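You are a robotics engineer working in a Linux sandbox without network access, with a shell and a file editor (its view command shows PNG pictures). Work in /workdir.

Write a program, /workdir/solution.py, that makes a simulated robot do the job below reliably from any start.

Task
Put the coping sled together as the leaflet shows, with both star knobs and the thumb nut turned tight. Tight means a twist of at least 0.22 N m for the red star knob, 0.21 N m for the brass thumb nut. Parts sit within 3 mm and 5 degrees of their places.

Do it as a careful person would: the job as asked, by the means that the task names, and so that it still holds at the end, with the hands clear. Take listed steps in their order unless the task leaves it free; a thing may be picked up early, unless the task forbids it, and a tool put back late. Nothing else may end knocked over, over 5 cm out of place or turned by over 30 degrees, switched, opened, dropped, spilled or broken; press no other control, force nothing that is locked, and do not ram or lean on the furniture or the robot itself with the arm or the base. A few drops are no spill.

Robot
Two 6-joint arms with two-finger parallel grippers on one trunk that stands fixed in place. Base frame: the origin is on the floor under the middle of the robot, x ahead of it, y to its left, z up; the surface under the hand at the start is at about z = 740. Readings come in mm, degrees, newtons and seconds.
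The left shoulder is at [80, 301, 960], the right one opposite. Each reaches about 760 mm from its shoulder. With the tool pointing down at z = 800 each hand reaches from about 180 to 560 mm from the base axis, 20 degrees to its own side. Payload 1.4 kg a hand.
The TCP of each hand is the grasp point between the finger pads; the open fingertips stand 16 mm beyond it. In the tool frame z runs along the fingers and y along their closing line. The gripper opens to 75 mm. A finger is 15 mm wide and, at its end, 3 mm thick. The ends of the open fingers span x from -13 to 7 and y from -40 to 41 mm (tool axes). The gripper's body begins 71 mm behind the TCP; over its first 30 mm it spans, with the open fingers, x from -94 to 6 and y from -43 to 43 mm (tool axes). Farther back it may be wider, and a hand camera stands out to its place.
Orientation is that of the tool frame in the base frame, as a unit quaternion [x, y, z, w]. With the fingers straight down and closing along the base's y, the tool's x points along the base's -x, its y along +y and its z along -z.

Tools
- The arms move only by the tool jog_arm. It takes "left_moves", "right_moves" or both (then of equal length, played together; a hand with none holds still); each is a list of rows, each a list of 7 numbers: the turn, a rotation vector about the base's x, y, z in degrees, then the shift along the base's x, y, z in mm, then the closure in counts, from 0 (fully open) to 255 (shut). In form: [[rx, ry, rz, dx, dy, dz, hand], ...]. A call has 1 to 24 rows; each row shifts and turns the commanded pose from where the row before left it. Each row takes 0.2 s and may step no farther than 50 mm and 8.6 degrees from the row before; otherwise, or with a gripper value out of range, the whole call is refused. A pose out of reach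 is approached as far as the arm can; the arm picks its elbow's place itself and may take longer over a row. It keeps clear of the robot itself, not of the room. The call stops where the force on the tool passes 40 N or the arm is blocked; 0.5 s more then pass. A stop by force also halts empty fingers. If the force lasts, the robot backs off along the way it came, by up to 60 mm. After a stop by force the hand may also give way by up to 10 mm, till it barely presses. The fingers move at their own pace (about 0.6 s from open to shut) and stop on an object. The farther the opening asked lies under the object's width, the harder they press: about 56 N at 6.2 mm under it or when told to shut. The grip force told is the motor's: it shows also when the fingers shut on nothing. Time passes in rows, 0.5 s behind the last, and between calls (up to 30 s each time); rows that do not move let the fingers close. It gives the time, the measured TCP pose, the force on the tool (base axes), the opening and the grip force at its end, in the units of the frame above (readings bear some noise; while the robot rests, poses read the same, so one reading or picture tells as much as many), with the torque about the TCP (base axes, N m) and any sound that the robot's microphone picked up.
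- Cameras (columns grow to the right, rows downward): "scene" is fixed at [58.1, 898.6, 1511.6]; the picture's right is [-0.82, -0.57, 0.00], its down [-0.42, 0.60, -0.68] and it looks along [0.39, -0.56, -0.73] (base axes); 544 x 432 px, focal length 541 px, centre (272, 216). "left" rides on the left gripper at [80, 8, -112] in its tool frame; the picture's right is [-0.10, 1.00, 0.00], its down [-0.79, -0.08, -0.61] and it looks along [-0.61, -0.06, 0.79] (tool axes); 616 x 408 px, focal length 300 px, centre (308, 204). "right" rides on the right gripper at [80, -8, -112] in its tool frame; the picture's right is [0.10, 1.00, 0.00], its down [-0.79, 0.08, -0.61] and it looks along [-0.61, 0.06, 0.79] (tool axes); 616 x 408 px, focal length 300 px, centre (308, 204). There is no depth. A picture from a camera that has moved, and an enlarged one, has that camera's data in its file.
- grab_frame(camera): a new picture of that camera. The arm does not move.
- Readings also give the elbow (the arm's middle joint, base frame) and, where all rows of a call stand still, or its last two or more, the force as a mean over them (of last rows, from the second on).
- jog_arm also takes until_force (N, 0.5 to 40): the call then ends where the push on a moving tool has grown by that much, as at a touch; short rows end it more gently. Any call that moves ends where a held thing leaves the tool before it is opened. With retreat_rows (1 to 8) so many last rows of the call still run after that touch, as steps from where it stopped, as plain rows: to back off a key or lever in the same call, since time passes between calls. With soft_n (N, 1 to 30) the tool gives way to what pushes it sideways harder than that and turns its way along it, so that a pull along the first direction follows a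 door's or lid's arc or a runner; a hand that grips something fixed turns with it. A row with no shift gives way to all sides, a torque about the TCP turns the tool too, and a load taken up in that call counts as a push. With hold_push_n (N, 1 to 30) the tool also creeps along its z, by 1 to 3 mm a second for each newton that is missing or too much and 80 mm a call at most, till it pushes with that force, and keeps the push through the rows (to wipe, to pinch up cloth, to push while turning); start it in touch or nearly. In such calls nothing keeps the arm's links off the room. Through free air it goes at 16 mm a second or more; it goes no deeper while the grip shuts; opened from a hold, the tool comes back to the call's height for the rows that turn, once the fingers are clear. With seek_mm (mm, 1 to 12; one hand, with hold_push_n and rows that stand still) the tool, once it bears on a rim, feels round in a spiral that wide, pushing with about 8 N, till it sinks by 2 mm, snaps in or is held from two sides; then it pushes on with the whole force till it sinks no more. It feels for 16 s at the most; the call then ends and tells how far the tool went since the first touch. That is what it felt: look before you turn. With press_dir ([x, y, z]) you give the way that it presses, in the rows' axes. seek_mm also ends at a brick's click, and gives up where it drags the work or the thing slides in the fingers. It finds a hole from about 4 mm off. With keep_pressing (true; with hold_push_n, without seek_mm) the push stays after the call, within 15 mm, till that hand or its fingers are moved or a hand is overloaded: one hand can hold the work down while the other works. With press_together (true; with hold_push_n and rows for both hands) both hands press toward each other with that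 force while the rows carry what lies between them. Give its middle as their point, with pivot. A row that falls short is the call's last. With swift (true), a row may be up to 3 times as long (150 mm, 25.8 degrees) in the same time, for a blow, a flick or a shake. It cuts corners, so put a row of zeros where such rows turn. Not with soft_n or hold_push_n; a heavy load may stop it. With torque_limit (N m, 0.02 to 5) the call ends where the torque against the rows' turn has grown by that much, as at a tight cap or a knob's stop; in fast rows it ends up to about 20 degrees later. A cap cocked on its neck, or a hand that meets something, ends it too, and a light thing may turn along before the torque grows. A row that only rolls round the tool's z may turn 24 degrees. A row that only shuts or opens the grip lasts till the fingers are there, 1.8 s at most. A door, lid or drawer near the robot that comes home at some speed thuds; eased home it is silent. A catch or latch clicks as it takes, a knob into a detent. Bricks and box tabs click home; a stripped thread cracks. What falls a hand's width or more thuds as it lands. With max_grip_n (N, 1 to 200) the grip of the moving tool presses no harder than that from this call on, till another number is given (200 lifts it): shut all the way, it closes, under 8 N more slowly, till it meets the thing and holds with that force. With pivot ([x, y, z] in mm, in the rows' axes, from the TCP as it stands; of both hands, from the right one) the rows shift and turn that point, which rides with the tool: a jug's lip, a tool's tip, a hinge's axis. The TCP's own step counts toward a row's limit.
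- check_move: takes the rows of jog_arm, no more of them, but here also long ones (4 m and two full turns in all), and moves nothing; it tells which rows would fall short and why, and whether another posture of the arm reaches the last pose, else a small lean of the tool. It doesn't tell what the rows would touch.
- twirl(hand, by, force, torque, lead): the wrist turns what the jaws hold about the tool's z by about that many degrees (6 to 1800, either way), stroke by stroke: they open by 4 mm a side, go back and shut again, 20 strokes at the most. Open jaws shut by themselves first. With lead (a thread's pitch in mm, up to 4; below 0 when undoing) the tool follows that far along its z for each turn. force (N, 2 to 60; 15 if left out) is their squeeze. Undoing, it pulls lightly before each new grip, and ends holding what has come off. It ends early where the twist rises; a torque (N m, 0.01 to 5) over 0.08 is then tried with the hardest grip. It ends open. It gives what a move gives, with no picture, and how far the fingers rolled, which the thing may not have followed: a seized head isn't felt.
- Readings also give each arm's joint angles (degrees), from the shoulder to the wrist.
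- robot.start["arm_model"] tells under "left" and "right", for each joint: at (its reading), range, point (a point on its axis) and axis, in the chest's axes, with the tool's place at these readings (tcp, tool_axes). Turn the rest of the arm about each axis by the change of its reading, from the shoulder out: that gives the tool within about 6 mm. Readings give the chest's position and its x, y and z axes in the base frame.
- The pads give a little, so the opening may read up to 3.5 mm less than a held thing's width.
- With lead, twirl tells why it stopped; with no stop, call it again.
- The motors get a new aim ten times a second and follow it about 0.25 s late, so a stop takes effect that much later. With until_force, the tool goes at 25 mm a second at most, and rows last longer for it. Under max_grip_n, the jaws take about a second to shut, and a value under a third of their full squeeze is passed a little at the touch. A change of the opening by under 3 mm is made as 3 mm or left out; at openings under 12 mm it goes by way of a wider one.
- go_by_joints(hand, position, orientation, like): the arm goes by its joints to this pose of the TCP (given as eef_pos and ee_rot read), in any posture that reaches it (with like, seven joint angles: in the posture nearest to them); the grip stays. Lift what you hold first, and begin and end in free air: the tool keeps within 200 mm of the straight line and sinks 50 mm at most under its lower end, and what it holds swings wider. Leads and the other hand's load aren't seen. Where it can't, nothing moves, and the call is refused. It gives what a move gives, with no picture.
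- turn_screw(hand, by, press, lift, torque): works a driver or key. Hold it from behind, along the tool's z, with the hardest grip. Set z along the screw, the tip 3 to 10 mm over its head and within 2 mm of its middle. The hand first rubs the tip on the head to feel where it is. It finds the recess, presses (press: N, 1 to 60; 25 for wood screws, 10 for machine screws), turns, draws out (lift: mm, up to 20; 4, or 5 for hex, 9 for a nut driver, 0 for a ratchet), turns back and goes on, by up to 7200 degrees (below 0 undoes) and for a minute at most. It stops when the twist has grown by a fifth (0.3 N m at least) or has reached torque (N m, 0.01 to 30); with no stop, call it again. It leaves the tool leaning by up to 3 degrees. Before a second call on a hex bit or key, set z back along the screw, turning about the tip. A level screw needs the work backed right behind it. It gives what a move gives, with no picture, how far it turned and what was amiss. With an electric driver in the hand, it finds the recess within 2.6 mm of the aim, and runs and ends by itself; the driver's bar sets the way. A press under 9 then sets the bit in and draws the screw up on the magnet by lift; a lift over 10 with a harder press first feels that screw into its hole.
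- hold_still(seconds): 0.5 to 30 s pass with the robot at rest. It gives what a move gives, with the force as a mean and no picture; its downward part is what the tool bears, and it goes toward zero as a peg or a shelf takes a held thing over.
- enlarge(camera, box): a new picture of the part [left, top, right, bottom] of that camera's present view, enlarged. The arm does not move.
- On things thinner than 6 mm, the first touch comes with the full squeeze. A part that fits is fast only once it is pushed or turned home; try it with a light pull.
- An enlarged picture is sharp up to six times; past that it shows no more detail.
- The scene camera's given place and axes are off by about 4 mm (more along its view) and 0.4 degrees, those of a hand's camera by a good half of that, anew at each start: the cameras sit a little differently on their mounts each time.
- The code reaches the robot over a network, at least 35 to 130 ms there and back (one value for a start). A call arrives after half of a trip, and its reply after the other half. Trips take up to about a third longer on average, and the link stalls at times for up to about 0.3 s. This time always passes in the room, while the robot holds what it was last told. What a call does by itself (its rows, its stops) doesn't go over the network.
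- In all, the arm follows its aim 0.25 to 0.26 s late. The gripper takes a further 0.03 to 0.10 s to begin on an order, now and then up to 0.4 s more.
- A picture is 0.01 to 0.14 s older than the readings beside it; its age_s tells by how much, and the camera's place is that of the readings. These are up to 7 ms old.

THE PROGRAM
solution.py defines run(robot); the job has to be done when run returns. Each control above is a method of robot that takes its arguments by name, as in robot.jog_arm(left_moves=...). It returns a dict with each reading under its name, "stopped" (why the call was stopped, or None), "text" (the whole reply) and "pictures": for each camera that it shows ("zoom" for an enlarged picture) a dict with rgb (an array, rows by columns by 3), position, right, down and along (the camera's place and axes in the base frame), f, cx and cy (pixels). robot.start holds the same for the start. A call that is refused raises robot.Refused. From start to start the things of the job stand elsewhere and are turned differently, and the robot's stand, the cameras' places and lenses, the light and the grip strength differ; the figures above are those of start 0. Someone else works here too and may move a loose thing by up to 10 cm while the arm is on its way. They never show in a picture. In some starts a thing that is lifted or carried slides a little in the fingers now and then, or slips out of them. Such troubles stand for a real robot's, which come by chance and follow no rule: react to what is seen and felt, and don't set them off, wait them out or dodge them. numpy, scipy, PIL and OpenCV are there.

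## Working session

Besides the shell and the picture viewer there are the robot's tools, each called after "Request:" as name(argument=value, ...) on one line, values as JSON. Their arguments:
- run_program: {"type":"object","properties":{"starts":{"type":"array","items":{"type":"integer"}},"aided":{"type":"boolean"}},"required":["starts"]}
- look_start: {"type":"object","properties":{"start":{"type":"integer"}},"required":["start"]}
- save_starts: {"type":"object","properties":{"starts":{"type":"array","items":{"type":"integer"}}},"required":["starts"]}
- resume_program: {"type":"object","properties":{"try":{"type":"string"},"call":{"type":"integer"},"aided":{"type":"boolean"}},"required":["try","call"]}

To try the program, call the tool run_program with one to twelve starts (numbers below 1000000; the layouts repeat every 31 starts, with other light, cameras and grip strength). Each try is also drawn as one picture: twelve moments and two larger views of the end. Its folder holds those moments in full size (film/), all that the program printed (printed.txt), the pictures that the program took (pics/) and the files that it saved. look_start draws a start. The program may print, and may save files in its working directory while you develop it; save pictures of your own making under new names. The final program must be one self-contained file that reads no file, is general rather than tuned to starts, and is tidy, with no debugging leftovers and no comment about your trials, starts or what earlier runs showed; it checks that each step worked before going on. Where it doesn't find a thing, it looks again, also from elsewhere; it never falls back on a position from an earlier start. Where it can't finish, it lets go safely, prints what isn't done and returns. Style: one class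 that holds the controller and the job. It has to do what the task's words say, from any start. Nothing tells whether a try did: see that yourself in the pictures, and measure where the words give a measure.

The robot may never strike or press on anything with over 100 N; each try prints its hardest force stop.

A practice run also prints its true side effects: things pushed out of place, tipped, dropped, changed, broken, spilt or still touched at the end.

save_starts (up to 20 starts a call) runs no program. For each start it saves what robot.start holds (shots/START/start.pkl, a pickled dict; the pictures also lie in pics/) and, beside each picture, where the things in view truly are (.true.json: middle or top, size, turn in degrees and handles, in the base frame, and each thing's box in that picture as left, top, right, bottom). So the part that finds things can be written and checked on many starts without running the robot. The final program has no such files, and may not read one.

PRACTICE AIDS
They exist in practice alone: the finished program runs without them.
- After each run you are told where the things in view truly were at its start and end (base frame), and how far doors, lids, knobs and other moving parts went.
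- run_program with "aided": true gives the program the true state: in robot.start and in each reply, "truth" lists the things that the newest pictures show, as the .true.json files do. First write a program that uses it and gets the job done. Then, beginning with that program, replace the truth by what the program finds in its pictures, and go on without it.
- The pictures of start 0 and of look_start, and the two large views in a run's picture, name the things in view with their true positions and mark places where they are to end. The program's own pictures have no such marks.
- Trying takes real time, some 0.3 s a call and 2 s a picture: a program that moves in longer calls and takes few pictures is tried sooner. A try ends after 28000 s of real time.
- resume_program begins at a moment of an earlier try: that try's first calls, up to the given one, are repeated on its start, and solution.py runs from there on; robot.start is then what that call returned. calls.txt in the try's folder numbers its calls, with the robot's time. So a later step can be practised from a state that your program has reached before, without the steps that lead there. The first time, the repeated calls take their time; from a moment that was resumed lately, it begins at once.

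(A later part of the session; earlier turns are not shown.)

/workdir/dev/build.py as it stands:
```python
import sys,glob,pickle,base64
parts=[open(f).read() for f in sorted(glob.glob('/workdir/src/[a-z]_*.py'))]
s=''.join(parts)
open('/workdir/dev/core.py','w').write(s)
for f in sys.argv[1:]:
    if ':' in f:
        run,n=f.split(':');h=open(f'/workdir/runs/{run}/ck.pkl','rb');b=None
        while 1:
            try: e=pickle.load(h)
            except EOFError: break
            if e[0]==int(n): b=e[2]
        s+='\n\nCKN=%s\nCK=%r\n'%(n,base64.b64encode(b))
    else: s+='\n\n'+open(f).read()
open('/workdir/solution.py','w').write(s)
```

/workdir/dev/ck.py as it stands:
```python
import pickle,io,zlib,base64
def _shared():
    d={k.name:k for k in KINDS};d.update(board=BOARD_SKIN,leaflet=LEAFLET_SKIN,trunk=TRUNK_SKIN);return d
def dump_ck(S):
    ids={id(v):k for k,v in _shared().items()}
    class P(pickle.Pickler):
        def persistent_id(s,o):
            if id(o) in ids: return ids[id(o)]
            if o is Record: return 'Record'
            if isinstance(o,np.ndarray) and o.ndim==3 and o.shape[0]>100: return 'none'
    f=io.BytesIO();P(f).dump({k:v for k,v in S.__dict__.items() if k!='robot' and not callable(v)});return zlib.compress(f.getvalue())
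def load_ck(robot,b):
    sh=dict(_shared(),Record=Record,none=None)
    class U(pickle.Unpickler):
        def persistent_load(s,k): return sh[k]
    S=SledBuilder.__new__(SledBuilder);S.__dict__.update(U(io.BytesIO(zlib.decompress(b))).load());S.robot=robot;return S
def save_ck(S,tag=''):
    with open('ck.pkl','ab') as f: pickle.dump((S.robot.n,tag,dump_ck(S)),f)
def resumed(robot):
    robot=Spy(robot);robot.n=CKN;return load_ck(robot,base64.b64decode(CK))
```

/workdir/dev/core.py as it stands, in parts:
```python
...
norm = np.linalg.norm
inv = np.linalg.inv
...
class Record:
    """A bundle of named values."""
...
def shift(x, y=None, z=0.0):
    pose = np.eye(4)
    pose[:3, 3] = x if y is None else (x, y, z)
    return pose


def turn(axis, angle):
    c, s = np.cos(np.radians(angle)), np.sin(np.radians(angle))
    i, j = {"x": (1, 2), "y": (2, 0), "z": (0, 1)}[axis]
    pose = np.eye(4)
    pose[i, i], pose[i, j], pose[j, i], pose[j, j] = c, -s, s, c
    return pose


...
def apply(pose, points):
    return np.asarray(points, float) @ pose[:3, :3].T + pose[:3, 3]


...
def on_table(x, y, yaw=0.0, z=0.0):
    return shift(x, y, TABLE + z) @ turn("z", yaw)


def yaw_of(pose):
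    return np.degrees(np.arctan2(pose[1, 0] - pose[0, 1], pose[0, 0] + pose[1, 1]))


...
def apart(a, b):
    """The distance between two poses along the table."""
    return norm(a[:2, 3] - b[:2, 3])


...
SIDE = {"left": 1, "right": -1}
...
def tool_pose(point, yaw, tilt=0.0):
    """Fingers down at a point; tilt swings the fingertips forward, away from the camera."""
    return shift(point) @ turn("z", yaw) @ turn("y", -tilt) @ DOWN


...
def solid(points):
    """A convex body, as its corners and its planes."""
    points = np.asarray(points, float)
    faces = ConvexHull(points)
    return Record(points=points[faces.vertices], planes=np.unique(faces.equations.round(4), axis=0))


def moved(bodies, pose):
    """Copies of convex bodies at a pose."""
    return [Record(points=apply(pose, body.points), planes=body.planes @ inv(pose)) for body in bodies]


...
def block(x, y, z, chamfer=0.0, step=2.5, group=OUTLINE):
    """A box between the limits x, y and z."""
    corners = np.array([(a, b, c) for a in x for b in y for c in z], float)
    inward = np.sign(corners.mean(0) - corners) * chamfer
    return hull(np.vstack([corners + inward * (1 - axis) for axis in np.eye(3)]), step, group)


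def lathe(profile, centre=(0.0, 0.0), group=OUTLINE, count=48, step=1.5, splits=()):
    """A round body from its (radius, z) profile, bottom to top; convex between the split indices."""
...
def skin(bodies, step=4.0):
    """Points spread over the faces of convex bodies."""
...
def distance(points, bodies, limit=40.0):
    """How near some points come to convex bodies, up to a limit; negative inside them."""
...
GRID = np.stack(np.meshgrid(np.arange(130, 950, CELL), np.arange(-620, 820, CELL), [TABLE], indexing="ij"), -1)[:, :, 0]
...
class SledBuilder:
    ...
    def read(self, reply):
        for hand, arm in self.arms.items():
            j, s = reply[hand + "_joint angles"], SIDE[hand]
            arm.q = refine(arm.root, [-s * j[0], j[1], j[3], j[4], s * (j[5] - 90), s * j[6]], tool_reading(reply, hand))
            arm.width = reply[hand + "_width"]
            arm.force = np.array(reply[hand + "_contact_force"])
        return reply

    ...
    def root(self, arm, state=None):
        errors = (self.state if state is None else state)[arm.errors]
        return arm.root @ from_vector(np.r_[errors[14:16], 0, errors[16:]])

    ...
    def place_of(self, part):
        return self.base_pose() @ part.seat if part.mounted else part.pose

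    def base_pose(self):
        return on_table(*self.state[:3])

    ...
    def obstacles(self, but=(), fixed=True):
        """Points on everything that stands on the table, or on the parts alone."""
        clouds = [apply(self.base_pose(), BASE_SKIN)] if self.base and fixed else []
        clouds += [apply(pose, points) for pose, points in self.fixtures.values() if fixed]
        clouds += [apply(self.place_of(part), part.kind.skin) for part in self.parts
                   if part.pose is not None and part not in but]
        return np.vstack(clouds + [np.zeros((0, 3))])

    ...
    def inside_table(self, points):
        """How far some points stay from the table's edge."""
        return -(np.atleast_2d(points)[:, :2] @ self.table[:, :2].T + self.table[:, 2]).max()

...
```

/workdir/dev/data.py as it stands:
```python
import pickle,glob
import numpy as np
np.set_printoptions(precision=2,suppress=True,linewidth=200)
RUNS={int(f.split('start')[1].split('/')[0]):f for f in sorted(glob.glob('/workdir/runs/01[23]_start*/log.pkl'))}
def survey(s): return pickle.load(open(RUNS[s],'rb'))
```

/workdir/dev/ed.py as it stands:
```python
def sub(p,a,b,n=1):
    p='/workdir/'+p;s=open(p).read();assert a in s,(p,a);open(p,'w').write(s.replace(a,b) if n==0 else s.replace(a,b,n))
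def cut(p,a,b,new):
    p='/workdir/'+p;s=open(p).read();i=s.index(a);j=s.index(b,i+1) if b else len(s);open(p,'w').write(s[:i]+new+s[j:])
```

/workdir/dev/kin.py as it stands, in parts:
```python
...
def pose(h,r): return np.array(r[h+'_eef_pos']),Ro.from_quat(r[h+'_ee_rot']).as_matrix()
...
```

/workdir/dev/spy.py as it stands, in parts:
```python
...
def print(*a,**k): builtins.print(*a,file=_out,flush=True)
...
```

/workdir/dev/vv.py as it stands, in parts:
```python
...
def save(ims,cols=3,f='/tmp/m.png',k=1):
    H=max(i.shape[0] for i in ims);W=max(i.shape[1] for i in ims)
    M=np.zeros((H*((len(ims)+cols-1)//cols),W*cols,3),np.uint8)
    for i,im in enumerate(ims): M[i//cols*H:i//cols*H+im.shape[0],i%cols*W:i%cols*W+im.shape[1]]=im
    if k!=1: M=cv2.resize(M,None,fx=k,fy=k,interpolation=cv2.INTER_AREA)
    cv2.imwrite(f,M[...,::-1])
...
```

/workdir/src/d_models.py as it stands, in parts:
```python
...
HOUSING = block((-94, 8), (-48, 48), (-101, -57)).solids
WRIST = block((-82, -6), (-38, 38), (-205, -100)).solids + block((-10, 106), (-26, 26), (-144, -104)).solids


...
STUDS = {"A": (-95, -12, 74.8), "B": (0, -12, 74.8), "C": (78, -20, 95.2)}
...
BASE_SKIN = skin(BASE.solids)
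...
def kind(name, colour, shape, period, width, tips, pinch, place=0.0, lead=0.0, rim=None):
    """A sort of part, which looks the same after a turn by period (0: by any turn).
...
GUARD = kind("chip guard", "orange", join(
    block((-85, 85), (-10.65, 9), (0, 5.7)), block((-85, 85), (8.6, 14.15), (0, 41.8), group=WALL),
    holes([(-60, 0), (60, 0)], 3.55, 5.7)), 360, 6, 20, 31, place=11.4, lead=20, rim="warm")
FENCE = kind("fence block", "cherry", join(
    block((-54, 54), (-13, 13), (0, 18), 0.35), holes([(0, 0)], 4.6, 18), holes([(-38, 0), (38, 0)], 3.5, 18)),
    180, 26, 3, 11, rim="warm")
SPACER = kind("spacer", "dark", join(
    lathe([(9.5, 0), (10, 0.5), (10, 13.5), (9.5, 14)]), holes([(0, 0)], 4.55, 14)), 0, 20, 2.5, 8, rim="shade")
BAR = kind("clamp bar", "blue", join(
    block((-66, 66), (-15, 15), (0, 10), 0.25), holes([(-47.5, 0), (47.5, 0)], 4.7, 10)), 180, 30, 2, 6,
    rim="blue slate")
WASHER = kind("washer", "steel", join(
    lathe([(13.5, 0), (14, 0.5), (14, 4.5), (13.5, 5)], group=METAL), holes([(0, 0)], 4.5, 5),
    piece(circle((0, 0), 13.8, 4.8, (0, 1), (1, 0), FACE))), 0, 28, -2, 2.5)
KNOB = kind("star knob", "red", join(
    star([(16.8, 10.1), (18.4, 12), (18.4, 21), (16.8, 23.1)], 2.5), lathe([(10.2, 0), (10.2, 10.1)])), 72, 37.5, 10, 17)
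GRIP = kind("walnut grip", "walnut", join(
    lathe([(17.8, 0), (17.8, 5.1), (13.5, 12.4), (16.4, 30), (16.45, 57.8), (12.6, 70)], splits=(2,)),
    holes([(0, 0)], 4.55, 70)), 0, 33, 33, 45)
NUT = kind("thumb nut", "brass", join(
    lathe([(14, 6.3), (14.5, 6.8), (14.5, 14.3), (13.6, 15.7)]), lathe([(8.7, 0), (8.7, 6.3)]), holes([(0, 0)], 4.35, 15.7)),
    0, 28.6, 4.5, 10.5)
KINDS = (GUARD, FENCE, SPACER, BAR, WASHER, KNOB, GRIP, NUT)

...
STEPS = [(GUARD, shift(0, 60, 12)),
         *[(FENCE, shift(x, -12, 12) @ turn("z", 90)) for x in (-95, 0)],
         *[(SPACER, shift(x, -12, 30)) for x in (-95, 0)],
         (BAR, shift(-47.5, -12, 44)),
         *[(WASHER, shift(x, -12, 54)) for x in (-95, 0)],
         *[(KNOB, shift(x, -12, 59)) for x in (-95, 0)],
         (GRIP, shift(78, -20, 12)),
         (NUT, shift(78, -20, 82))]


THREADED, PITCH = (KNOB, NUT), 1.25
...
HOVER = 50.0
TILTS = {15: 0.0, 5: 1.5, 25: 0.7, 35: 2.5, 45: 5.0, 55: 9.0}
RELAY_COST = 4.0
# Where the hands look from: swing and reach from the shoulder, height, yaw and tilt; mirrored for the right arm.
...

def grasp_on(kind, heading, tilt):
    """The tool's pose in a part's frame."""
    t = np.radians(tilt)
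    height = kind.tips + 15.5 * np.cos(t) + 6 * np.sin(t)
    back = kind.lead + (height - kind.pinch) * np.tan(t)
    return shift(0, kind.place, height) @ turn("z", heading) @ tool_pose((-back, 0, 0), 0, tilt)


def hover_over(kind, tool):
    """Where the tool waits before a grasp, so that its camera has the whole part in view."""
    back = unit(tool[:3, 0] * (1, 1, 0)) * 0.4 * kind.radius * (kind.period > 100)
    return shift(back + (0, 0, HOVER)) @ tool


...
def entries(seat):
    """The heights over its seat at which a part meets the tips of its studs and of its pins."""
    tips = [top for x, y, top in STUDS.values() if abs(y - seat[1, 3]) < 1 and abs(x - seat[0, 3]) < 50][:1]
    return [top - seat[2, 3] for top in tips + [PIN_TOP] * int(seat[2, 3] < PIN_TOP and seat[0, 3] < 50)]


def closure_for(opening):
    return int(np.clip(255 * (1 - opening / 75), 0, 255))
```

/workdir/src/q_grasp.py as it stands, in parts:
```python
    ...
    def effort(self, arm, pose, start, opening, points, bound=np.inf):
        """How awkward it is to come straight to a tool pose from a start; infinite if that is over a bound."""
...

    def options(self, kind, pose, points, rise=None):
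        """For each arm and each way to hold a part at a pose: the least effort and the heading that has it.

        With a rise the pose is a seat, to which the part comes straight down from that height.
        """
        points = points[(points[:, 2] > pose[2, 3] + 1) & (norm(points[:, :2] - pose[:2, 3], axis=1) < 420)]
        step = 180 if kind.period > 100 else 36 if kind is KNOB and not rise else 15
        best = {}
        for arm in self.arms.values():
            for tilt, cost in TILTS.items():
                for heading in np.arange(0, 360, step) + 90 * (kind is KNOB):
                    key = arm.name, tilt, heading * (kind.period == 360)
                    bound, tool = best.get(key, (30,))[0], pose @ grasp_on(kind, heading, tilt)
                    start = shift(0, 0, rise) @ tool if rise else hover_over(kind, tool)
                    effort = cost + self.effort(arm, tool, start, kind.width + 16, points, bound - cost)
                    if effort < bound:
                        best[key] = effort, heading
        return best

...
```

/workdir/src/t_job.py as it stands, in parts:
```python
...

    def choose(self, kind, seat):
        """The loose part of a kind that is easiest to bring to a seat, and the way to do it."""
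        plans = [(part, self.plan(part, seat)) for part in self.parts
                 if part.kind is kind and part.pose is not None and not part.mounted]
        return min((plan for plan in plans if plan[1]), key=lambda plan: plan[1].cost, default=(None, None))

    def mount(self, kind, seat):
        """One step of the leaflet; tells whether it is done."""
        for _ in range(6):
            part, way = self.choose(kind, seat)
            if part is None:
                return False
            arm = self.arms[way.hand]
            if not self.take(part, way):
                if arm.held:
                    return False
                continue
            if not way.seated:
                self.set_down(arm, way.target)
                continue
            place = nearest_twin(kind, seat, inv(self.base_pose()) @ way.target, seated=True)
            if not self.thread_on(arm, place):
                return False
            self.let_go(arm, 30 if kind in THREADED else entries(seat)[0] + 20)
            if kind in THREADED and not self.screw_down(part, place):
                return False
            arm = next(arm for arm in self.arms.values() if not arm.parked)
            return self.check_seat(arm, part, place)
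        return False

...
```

```bash
cd /workdir; grep -n -i "drag" runs/017_start1/solution.py runs/008_start3/solution.py | cut -c1-200; tail -25 runs/017_start1/solution.py | cut -c1-220; tail -12 runs/017_start1/printed.txt | cut -c1-200; grep -n "misfit\|aim\|enter\|held" runs/037_start5/log.txt | awk -F'[][ ]' '$2>236 && $2<280' | cut -c1-150
```

```text
            way=S.plan(part,seat)
            if way is None: return
            arm=S.arms[way.hand]
            if not S.take(part,way):
                print('take failed')
                if arm.held or part.pose is None: return
                continue
            if not way.seated:
                print('set down',S.set_down(arm,way.target));continue
            seat=inv(S.base_pose())@way.target;seat=kind_seat(S,part,seat)
            if not S.thread_on(arm,seat): print('thread_on failed');return
            if kind is KNOB: return
            S.let_go(arm,entries(seat)[0]+20);part.mounted=True;part.seat=seat;S.look(arm)
            break
def kind_seat(S,part,seat):
    s=STEPS[[p is part for p in S.parts].index(True)][1]
    return nearest_twin(part.kind,s,seat,True)
_nudge=SledBuilder.nudge
def nudge(S,arm,*a):
    d=S.drive;q0=arm.q.copy();w0=arm.way.copy();c0=arm.command.copy();want=[]
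    def drive(arm,path,*aa,**k): want.append(path[-1]-S.angles(arm));return d(arm,path,*aa,**k)
    S.drive=drive;r=_nudge(S,arm,*a);del S.drive
    print('    want',want[0],'way',w0.astype(int),'got',arm.q-q0,'lag',arm.command-arm.q,'model',arm.friction[:,0]+arm.friction[:,1]*arm.way)
    return r
SledBuilder.nudge=nudge
True [432.92 159.26 326.96] [('chip guard', array([503., 445., 740.])), ('fence block', array([394., 443., 740.])), ('fence block', array([296., 397., 741.])), ('spacer', array([ 412., -235.,  737.]))
[36 44s] plan chip guard ('left', 15, np.int64(0), np.float64(2.6), True, array([465.63, 209.55, 752.  ]), -33)
[40 57s] measure_loose share 0.00 n 0 d [ 0.  -0.2  1.6 -0.2 -0.1  1.8]
take failed
99:[237 217s] measure_held True w 18.8 sh 1.00/1.00 n 37 d [-0.1  0.1 -0.   1.   2.  -0.1]
100:[239 219s] measure_held True w 18.8 sh 1.00/1.00 n 37 d [-0.   0.1 -0.   0.1 -0.1 -0.1]
102:[241 223s] measure_held True w 18.8 sh 1.00/1.00 n 37 d [ 0.1  0.  -0.   0.   0.  -0.1]
103:[243 223s] misfit z30 [ -0.6   0.2  -0.    0.5  -5.2 -71.1] | sh 0.95/0.94 n 307 d [ 0.   0.2 -0.1 -2.6  2.6  1.5]
104:[246 225s] misfit z74 [-0.1 -0.   0.   0.2 -0.5 -5.3] | sh 0.97/0.95 n 361 d [ 0.  -0.1  0.   0.4  1.2  0.5]
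105:[249 226s] misfit z74 [-0.   0.2  0.  -0.4 -0.4 -5.4] | sh 0.96/0.95 n 355 d [-0.2 -0.1  0.  -0.7  0.4  0.6]
106:[252 228s] misfit z74 [-0.1  0.2  0.  -0.4 -0.5 -5.6] | sh 0.97/0.95 n 353 d [-0.1 -0.1 -0.1 -1.1  1.3  0.2]
107:[255 229s] misfit z74 [-0.1  0.2  0.  -0.5 -0.5 -5.6] | sh 0.96/0.95 n 346 d [-0.  -0.1 -0.1 -1.4  1.9  0.2]
108:[255 229s] aim 0.582879309456428
109:[259 232s] misfit z75 [ 0.5 -0.2 -0.   0.4  0.8  2.1] | sh 0.97/0.96 n 351 d [ 0.1 -0.2  0.1 -0.3  1.  -0.5]
111:[262 236s] misfit z75 [ 0.  -0.3  0.  -0.2 -1.   1.8] | sh 0.97/0.96 n 352 d [ 0.1  0.1 -0.  -1.   1.  -0.2]
112:[262 236s] enter False
113:[265 238s] misfit z74 [-0.2 -0.2 -0.  -0.2  0.5 -3.5] | sh 0.97/0.95 n 359 d [-0.1  0.   0.  -1.4  0.5  0.9]
114:[268 239s] misfit z74 [-0.6 -0.   0.  -1.6 -1.9 -7.3] | sh 0.96/0.94 n 343 d [-0.2 -0.1 -0.1 -0.7  0.6 -0.7]
115:[268 239s] aim 0.7546232288394806
116:[272 242s] misfit z75 [-1.1  0.2  0.  -3.3 -4.  -3.1] | sh 0.96/0.94 n 337 d [ 0.1 -0.1 -0.   0.2  1.4 -0.5]
118:[275 246s] misfit z75 [-2.2  0.7 -0.  -6.  -8.7  1.3] | sh 0.97/0.94 n 331 d [ 0.1  0.1 -0.  -0.6  1.1 -0.2]
119:[275 246s] enter False
120:[278 248s] misfit z74 [-2.2  0.7 -0.  -5.4 -6.7 -3. ] | sh 0.96/0.94 n 327 d [-0.1  0.1 -0.1 -1.3  0.3  1.2]
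```

```bash
cd /workdir; cat dev/mont.py; sed -n '92,135p' runs/037_start5/log.txt | cut -c1-130 | grep -v measure_held; cat > /tmp/a.py <<'E'
from vv import *
ims=[np.array(Image.open('runs/037_start5/f%04d_base.jpg'%n)) for n in (255,259,262,268,272,275)]
save(ims,3,k=.7)
E
dev/py /tmp/a.py
```

```text
import sys
from PIL import Image, ImageDraw
def mont(files,out='/tmp/m.png',cols=3,scale=1.0):
    ims=[Image.open(f).convert('RGB') for f in files]
    W=int(max(i.width for i in ims)*scale);H=int(max(i.height for i in ims)*scale)
    rows=(len(ims)+cols-1)//cols
    M=Image.new('RGB',(W*cols,H*rows))
    for i,(im,f) in enumerate(zip(ims,files)):
        if scale!=1: im=im.resize((int(im.width*scale),int(im.height*scale)),Image.LANCZOS)
        ImageDraw.Draw(im).text((3,3),f.split('/')[-1],fill=(255,255,0))
        M.paste(im,((i%cols)*W,(i//cols)*H))
    M.save(out)
if __name__=='__main__':
    mont(sys.argv[3:],cols=int(sys.argv[1]),scale=float(sys.argv[2]))
[224 202s] thread_on True
[228 205s] inspect [ 0.  -0.1 -2.8  0.1 -0.1  0.9] sh 0.80/0.72 n 33 d [ 0.  -0.1 -2.8  0.1 -0.1  0.9]
[228 205s] check_seat True sh 0.80/0.72 n 33 d [ 0.  -0.1 -2.8  0.1 -0.1  0.9]
[228 205s] mount spacer True
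[228 205s] plan spacer ('right', 25, np.int64(315), np.float64(5.2), True, array([382.97, 161.64, 770.  ]), 114)
[232 212s] measure_loose sh 1.00/1.00 n 64 d [ 0.   0.1 -0.  -0.9  0.3  1. ]
[234 214s] measure_loose sh 1.00/1.00 n 64 d [-0.   0.1 -0.  -0.4  0.2  1. ]
[239 219s] take True
[243 223s] misfit z30 [ -0.6   0.2  -0.    0.5  -5.2 -71.1] | sh 0.95/0.94 n 307 d [ 0.   0.2 -0.1 -2.6  2.6  1.5]
[246 225s] misfit z74 [-0.1 -0.   0.   0.2 -0.5 -5.3] | sh 0.97/0.95 n 361 d [ 0.  -0.1  0.   0.4  1.2  0.5]
[249 226s] misfit z74 [-0.   0.2  0.  -0.4 -0.4 -5.4] | sh 0.96/0.95 n 355 d [-0.2 -0.1  0.  -0.7  0.4  0.6]
[252 228s] misfit z74 [-0.1  0.2  0.  -0.4 -0.5 -5.6] | sh 0.97/0.95 n 353 d [-0.1 -0.1 -0.1 -1.1  1.3  0.2]
[255 229s] misfit z74 [-0.1  0.2  0.  -0.5 -0.5 -5.6] | sh 0.96/0.95 n 346 d [-0.  -0.1 -0.1 -1.4  1.9  0.2]
[255 229s] aim 0.582879309456428
[259 232s] misfit z75 [ 0.5 -0.2 -0.   0.4  0.8  2.1] | sh 0.97/0.96 n 351 d [ 0.1 -0.2  0.1 -0.3  1.  -0.5]
[260 236s] wiggle 
[262 236s] misfit z75 [ 0.  -0.3  0.  -0.2 -1.   1.8] | sh 0.97/0.96 n 352 d [ 0.1  0.1 -0.  -1.   1.  -0.2]
[262 236s] enter False
[265 238s] misfit z74 [-0.2 -0.2 -0.  -0.2  0.5 -3.5] | sh 0.97/0.95 n 359 d [-0.1  0.   0.  -1.4  0.5  0.9]
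[268 239s] misfit z74 [-0.6 -0.   0.  -1.6 -1.9 -7.3] | sh 0.96/0.94 n 343 d [-0.2 -0.1 -0.1 -0.7  0.6 -0.7]
[268 239s] aim 0.7546232288394806
[272 242s] misfit z75 [-1.1  0.2  0.  -3.3 -4.  -3.1] | sh 0.96/0.94 n 337 d [ 0.1 -0.1 -0.   0.2  1.4 -0.5]
[273 246s] wiggle 
[275 246s] misfit z75 [-2.2  0.7 -0.  -6.  -8.7  1.3] | sh 0.97/0.94 n 331 d [ 0.1  0.1 -0.  -0.6  1.1 -0.2]
[275 246s] enter False
[278 248s] misfit z74 [-2.2  0.7 -0.  -5.4 -6.7 -3. ] | sh 0.96/0.94 n 327 d [-0.1  0.1 -0.1 -1.3  0.3  1.2]
[281 249s] misfit z74 [-2.2  0.7  0.  -5.3 -6.6 -3. ] | sh 0.97/0.95 n 330 d [-0.1 -0.1 -0.1  0.3  0.9  0.4]
[284 250s] misfit z74 [-2.2  0.6  0.  -4.  -4.8 -3.6] | sh 0.97/0.94 n 333 d [-0.1 -0.  -0.   0.4  0.7  0.5]
[287 252s] misfit z74 [-2.2  0.6  0.  -3.9 -4.7 -3.6] | sh 0.97/0.95 n 335 d [-0.1 -0.  -0.   0.3  0.4  0.4]
[290 253s] misfit z74 [-2.1  0.4  0.  -2.8 -3.5 -3.5] | sh 0.97/0.96 n 340 d [-0.  -0.1 -0.   0.2  0.6  0.4]
[293 255s] misfit z74 [-2.   0.3  0.  -2.3 -2.7 -3.5] | sh 0.96/0.95 n 343 d [-0.1 -0.   0.  -0.2  0.7  0.8]
[296 256s] misfit z74 [-2.   0.2  0.  -2.1 -2.6 -3.5] | sh 0.97/0.96 n 347 d [-0.  -0.1 -0.   0.2  0.5  0.6]
[299 258s] misfit z74 [-1.7 -0.1  0.   0.   0.4 -4. ] | sh 0.96/0.95 n 356 d [-0.1 -0.   0.  -0.2  0.5  0.4]
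[302 259s] misfit z74 [-1.8 -0.1  0.   0.1  0.3 -4.3] | sh 0.96/0.94 n 358 d [-0.2 -0.  -0.  -0.7 -1.1  1. ]
[305 261s] misfit z74 [-2.   0.1  0.  -0.9 -1.  -6. ] | sh 0.98/0.95 n 353 d [-0.1 -0.1  0.  -0.4 -0.  -0.1]
[305 261s] aim 0.6208222633537749
[309 264s] misfit z75 [-2.1  0.1  0.  -0.6 -0.4 -2.6] | sh 0.97/0.95 n 353 d [ 0.2 -0.1  0.1  0.7  0.7 -1.5]
[310 268s] wiggle 
[312 268s] misfit z75 [-3.5  0.4 -0.  -4.3 -5.4 -2.9] | sh 0.97/0.95 n 337 d [ 0.2  0.1  0.   0.2  0.6 -1.4]
[312 268s] enter False
[315 269s] misfit z74 [ -4.4   1.1  -0.   -9.  -13.8 -15.2] | sh 0.91/0.91 n 277 d [-0.1  0.2 -0.  -0.3 -0.  -0.1]
```

View /tmp/m.png

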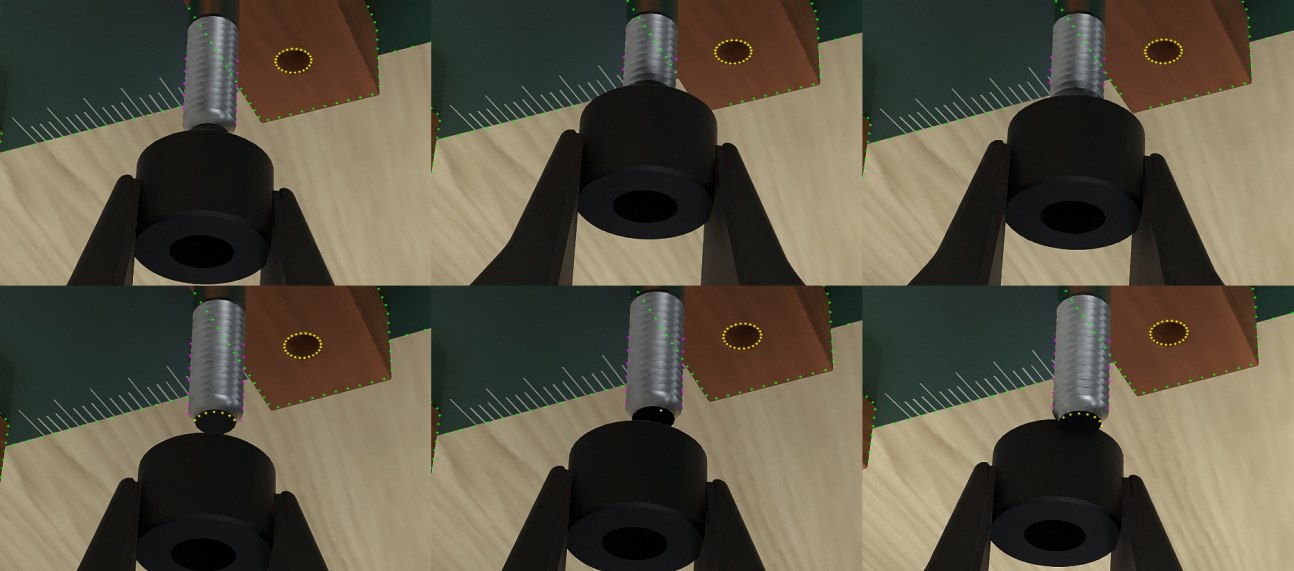

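```bash
cd /workdir; cp -r src /tmp/src_038; cat > /tmp/e.py <<'E'
from ed import *
# models
sub('src/d_models.py','''WRIST = block((-82, -6), (-38, 38), (-205, -100)).solids + block((-10, 106), (-26, 26), (-144, -104)).solids
''','''WRIST = block((-82, -6), (-38, 38), (-205, -100)).solids + block((-10, 90), (-14, 14), (-134, -116)).solids + [
    solid([(x, y, z) for x, z in ((91, -103.5), (107.5, -124.8), (85.4, -141.8), (69, -120.5)) for y in (-23, 23)])]
''')
sub('src/d_models.py','''KINDS = (GUARD,''','''STUD = kind("stud", "steel", lathe([(4, 12), (4, STUDS["B"][2])]), 0, 8, 30, 42)
KINDS = (GUARD,''')
sub('src/d_models.py','''         (NUT, shift(78, -20, 82))]

''','''         (NUT, shift(78, -20, 82))]
SLED_SKIN = np.vstack([BASE_SKIN] + [apply(seat, kind.skin) for kind, seat in STEPS])
''')
sub('src/d_models.py','''TILTS = {15: 0.0, 5: 1.5, 25: 0.7, 35: 2.5, 45: 5.0, 55: 9.0}
''','''TILTS = {15: 0.0, 5: 1.5, 25: 0.7, 35: 2.5, 45: 5.0}  # each with the cost of using it
STRETCHES = {50: 7.0, 55: 9.0, 60: 11.0, 65: 13.0, 70: 15.0}
''')
cut('src/d_models.py','def grasp_on','def hover_over','''def tips_at(kind, tilt):
    """How high the fingertips take a part: higher than usual where the camera would touch the table."""
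    t = np.radians(tilt)
    return max(kind.tips, 101.5 * np.sin(t) - 140.3 * np.cos(t) + 7)


def grasp_on(kind, heading, tilt):
    """The tool's pose in a part's frame."""
    t = np.radians(tilt)
    height = tips_at(kind, tilt) + 15.5 * np.cos(t) + 6 * np.sin(t)
    back = kind.lead + (10 if tilt in STRETCHES else (height - kind.pinch) * np.tan(t))
    return shift(0, kind.place, height) @ turn("z", heading) @ tool_pose((-back, 0, 0), 0, tilt)


def swung(kind, heading, skew):
    """How a part swings round when the fingers shut on it askew."""
    pivot = shift(0, kind.place) @ turn("z", heading) @ shift(-kind.lead, 0)
    return pivot @ turn("z", skew) @ inv(pivot)


def opening_for(kind, skew=0):
    return min(kind.width + 16 + 0.8 * abs(skew), 71)


''')
cut('src/q_grasp.py','    def options',None,'''    def options(self, kind, pose, points, rise=None, skews=(0,)):
        """For each arm and each way to hold a part at a pose: the least cost, and the heading and skew that have it.

        With a rise the pose is a seat, to which the part comes straight down from that height.
        """
        points = points[(points[:, 2] > pose[2, 3] + 1) & (norm(points[:, :2] - pose[:2, 3], axis=1) < 420)]
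        with_own = np.vstack([points, apply(pose, kind.skin)])
        step = 180 if kind.period > 100 else 36 if kind is KNOB and not rise else 15
        tilts = TILTS if rise else {**TILTS, **STRETCHES}
        best = {}
        for (arm, span), tilt in product(zip(self.arms.values(), self.spans(pose[:3, 3])), tilts):
            if span > 790 or tips_at(kind, tilt) > max(kind.height - 5.5, kind.tips):
                continue
            for skew, heading in product(skews, np.arange(0, 360, step) + 90 * (kind is KNOB)):
                key = arm.name, tilt, heading * (kind.period == 360)
                cost = tilts[tilt] + (strain(span) if rise else 2 * (skew != 0) + abs(skew) / 10)
                bound, tool = best.get(key, (32,))[0], pose @ swung(kind, heading, skew) @ grasp_on(kind, heading, tilt)
                start = shift(0, 0, rise) @ tool if rise else hover_over(kind, tool)
                if cost < bound and (not skew or distance(points, moved(kind.shape.solids, pose @ swung(kind, heading, skew))) > 0):
                    cost += self.effort(arm, tool, start, opening_for(kind, skew), with_own if skew else points, bound - cost)
                    if cost < bound:
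                        best[key] = cost, heading, skew
        return best

    def pick_options(self, part, points):
        skews = (0, 15, -15, 30, -30, 42, -42) if part.kind.period > 100 else (0, 12, -12) if part.kind is KNOB else (0,)
        return self.options(part.kind, part.pose, points, skews=skews)

    def seat_options(self, kind, seat, points, base):
        return self.options(kind, base @ seat, points, entries(seat)[0] + 25)

    def spots(self, kind, points, wish):
        """Free places on the table for a part, in the order of a function of the place."""
        cells, near, found = GRID[::4, ::4].reshape(-1, 3), cKDTree(points[:, :2]), []
        for cell in cells[np.argsort(wish(cells))[:900]]:
            if all(norm(cell - pose[:3, 3]) > 45 for pose in found):
                for yaw in range(0, kind.period, 45) if kind.period > 100 else [0]:
                    outline = apply(on_table(*cell[:2], yaw), kind.skin[::5])
                    if self.inside_table(outline) > 20 and near.query(outline[:, :2])[0].min() > 24:
                        found.append(on_table(*cell[:2], yaw))
                        yield found[-1]

    def spans(self, points):
        """How far some points are from the left and from the right shoulder."""
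        return np.array([norm(points[..., :2] - arm.root[:2, 3], axis=-1) for arm in self.arms.values()])

    def relay(self, part, starts, points, ends=None, avoid=()):
        """The cheapest carry to a spot on the table, clear of some points, counting the carry that follows it."""
        hands = [list(SIDE).index(min(options, key=options.get)[0]) for options in (starts, ends) if options]
        taken = np.vstack([points, apply(self.base_pose(), footprint(145, 95)), *avoid])
        best = link({}, {}, part, None)

        def wish(cells):
            return np.abs(self.spans(cells)[hands] - 400).max(0) + 0.15 * norm(cells - cells.mean(0) * 0 - place, axis=1)

        place = self.place_of(part)[:3, 3]
        for count, spot in enumerate(self.spots(part.kind, taken, wish) if starts and ends != {} else ()):
            if count >= (12 if best.cost < 20 else 40):
                break
            there = self.options(part.kind, spot, points)
            way = link(starts, there, part, spot)
            way.cost += RELAY_COST + link(there, there if ends is None else ends, part, spot).cost
            best = min(best, way, key=lambda way: way.cost)
        return best

    def plan(self, part, seat, without=()):
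        """The next carry that brings a part to its seat: straight there, or to a spot where it is taken anew."""
        points = self.obstacles([part, *without])
        starts, ends = self.pick_options(part, points), self.seat_options(part.kind, seat, points, self.base_pose())
        best = link(starts, ends, part, self.base_pose() @ seat)
        best.seated = True
        if best.cost > RELAY_COST + 5:
            best = min(best, self.relay(part, starts, points, ends), key=lambda way: way.cost)
        return best

    def plan_aside(self, part, avoid=()):
        """The carry that takes a part out of the way."""
        points = self.obstacles([part])
        return self.relay(part, self.pick_options(part, points), points, avoid=avoid)

    def loose(self, kinds=KINDS):
        return [part for part in self.parts if part.pose is not None and not part.mounted and part.kind in kinds]

    def choose(self, kind, seat):
        """The best carry toward filling a seat; it may be one that clears a neighbour away first."""
        best = min([link({}, {}, None, None)] + [self.plan(part, seat) for part in self.loose([kind])],
                   key=lambda way: way.cost)
        for part in self.loose([kind]):
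            places = part.pose, self.base_pose() @ seat
            others = sorted((other for other in self.loose() if other is not part),
                            key=lambda other: min(apart(other.pose, place) for place in places))
            for count in range(1, min(len(others), 5) + 1):
                if best.cost < 12 + 4 * count:
                    break
                cost = self.plan(part, seat, others[:count]).cost
                if cost + 8 * count < best.cost:
                    way = self.plan_aside(others[count - 1], [apply(place, footprint(110, 110)) for place in places])
                    way.cost = cost + way.cost * count
                    best = min(best, way, key=lambda way: way.cost)
                    break
        return best if best.cost < np.inf else None
''')
sub('src/q_grasp.py','norm(cells - cells.mean(0) * 0 - place, axis=1)','norm(cells - place, axis=1)')
sub('src/d_models.py','def closure_for','''def footprint(x, y):
    """Points that cover a rectangle with those half sizes."""
    return np.array([(a, b, 0) for a in np.linspace(-x, x, int(x / 5)) for b in np.linspace(-y, y, int(y / 5))])


def strain(span):
    """The cost of fine work that far from the shoulder."""
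    return np.maximum(span - 490, 0) / 12


def link(starts, ends, part, target):
    """The cheapest carry that takes a part with one set of options and leaves it at a target with another."""
    ways = [Record(part=part, cost=cost + ends[key][0], hand=key[0], tilt=key[1], heading=heading, skew=skew, seated=False,
                   target=target @ turn("z", ends[key][1] - heading))
            for key, (cost, heading, skew) in starts.items() if key in ends]
    return min(ways, key=lambda way: way.cost, default=Record(cost=np.inf))


def closure_for''')
cut('src/t_job.py','    def choose','    def mount','')
E
dev/py /tmp/e.py
cat > dev/lays.py <<'E'
from vv import *
exec(open('/workdir/dev/ck.py').read())
import lay
NAMES={'guard':GUARD,'block':FENCE,'spacer':SPACER,'bar':BAR,'washer':WASHER,'knob':KNOB,'grip':GRIP,'nut':NUT}
def get(s): return load_ck(None,open(f'/workdir/dev/S{s}.bin','rb').read())
E
cat > /tmp/a.py <<'E'
from lays import *
for s in sorted(RUNS):
    S=get(s);L=S.fixtures.get('leaflet');
    T=S.table
    xs=[ (round(float(-e[2]/e[0])) if abs(e[0])>.97 else None) for e in T]
    print(s,S.state[:3].round(),L and (L[0][:2,3].round(),round(yaw_of(L[0]))),sorted(x for x in xs if x),sorted(round(float(-e[2]/e[1])) for e in T if abs(e[1])>.97))
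E
dev/py /tmp/a.py
```

```text
0 [437. 269. 268.] (array([574., 237.]), -88) [265, 805, 805, 822] [-315, -291, 737, 740, 800, 832]
1 [432. 159. 327.] (array([604., 195.]), -90) [260, 261, 800, 800] [-391, -340, 683, 730, 761]
2 [586.  45. 281.] (array([709.,  40.]), -90) [360, 362, 909, 910, 922] [-509, -495, -483, 560, 570]
3 [454.  29.  83.] (array([569.,  -5.]), -90) [260, 805] [-699, -505, -497, 543, 555, 759]
5 [385. 149. 189.] (array([554.,  90.]), -90) [210, 210, 754, 755, 763, 775] [-460, -445, -434, 597, 608, 657]
6 [564. 115. 274.] (array([699., 135.]), -90) [360, 363, 909, 910] [-411, -395, 568, 654, 670]
8 [491.  20. 263.] (array([609.,  55.]), -90) [260, 802, 940] [-490, 554, 570]
9 [558. 105. 276.] (array([689., 152.]), -94) [365, 910] [-445, 579, 610, 620]
10 [489. -39. 264.] (array([609.,  -5.]), -90) [265, 805, 811] [-545, -512, 494, 515, 522]
11 [499. 159. 272.] (array([634., 180.]), -90) [310, 312, 855, 855] [-340, 686, 720]
13 [511.  44. 272.] (array([704.,  35.]), -90) [336, 362, 905, 916, 993] [-502, -478, 570]
15 [456. 263. 279.] (array([594., 225.]), -90) [260, 260, 805, 805, 871, 882, 922] [-295, -221, 740, 743, 751, 811]
```

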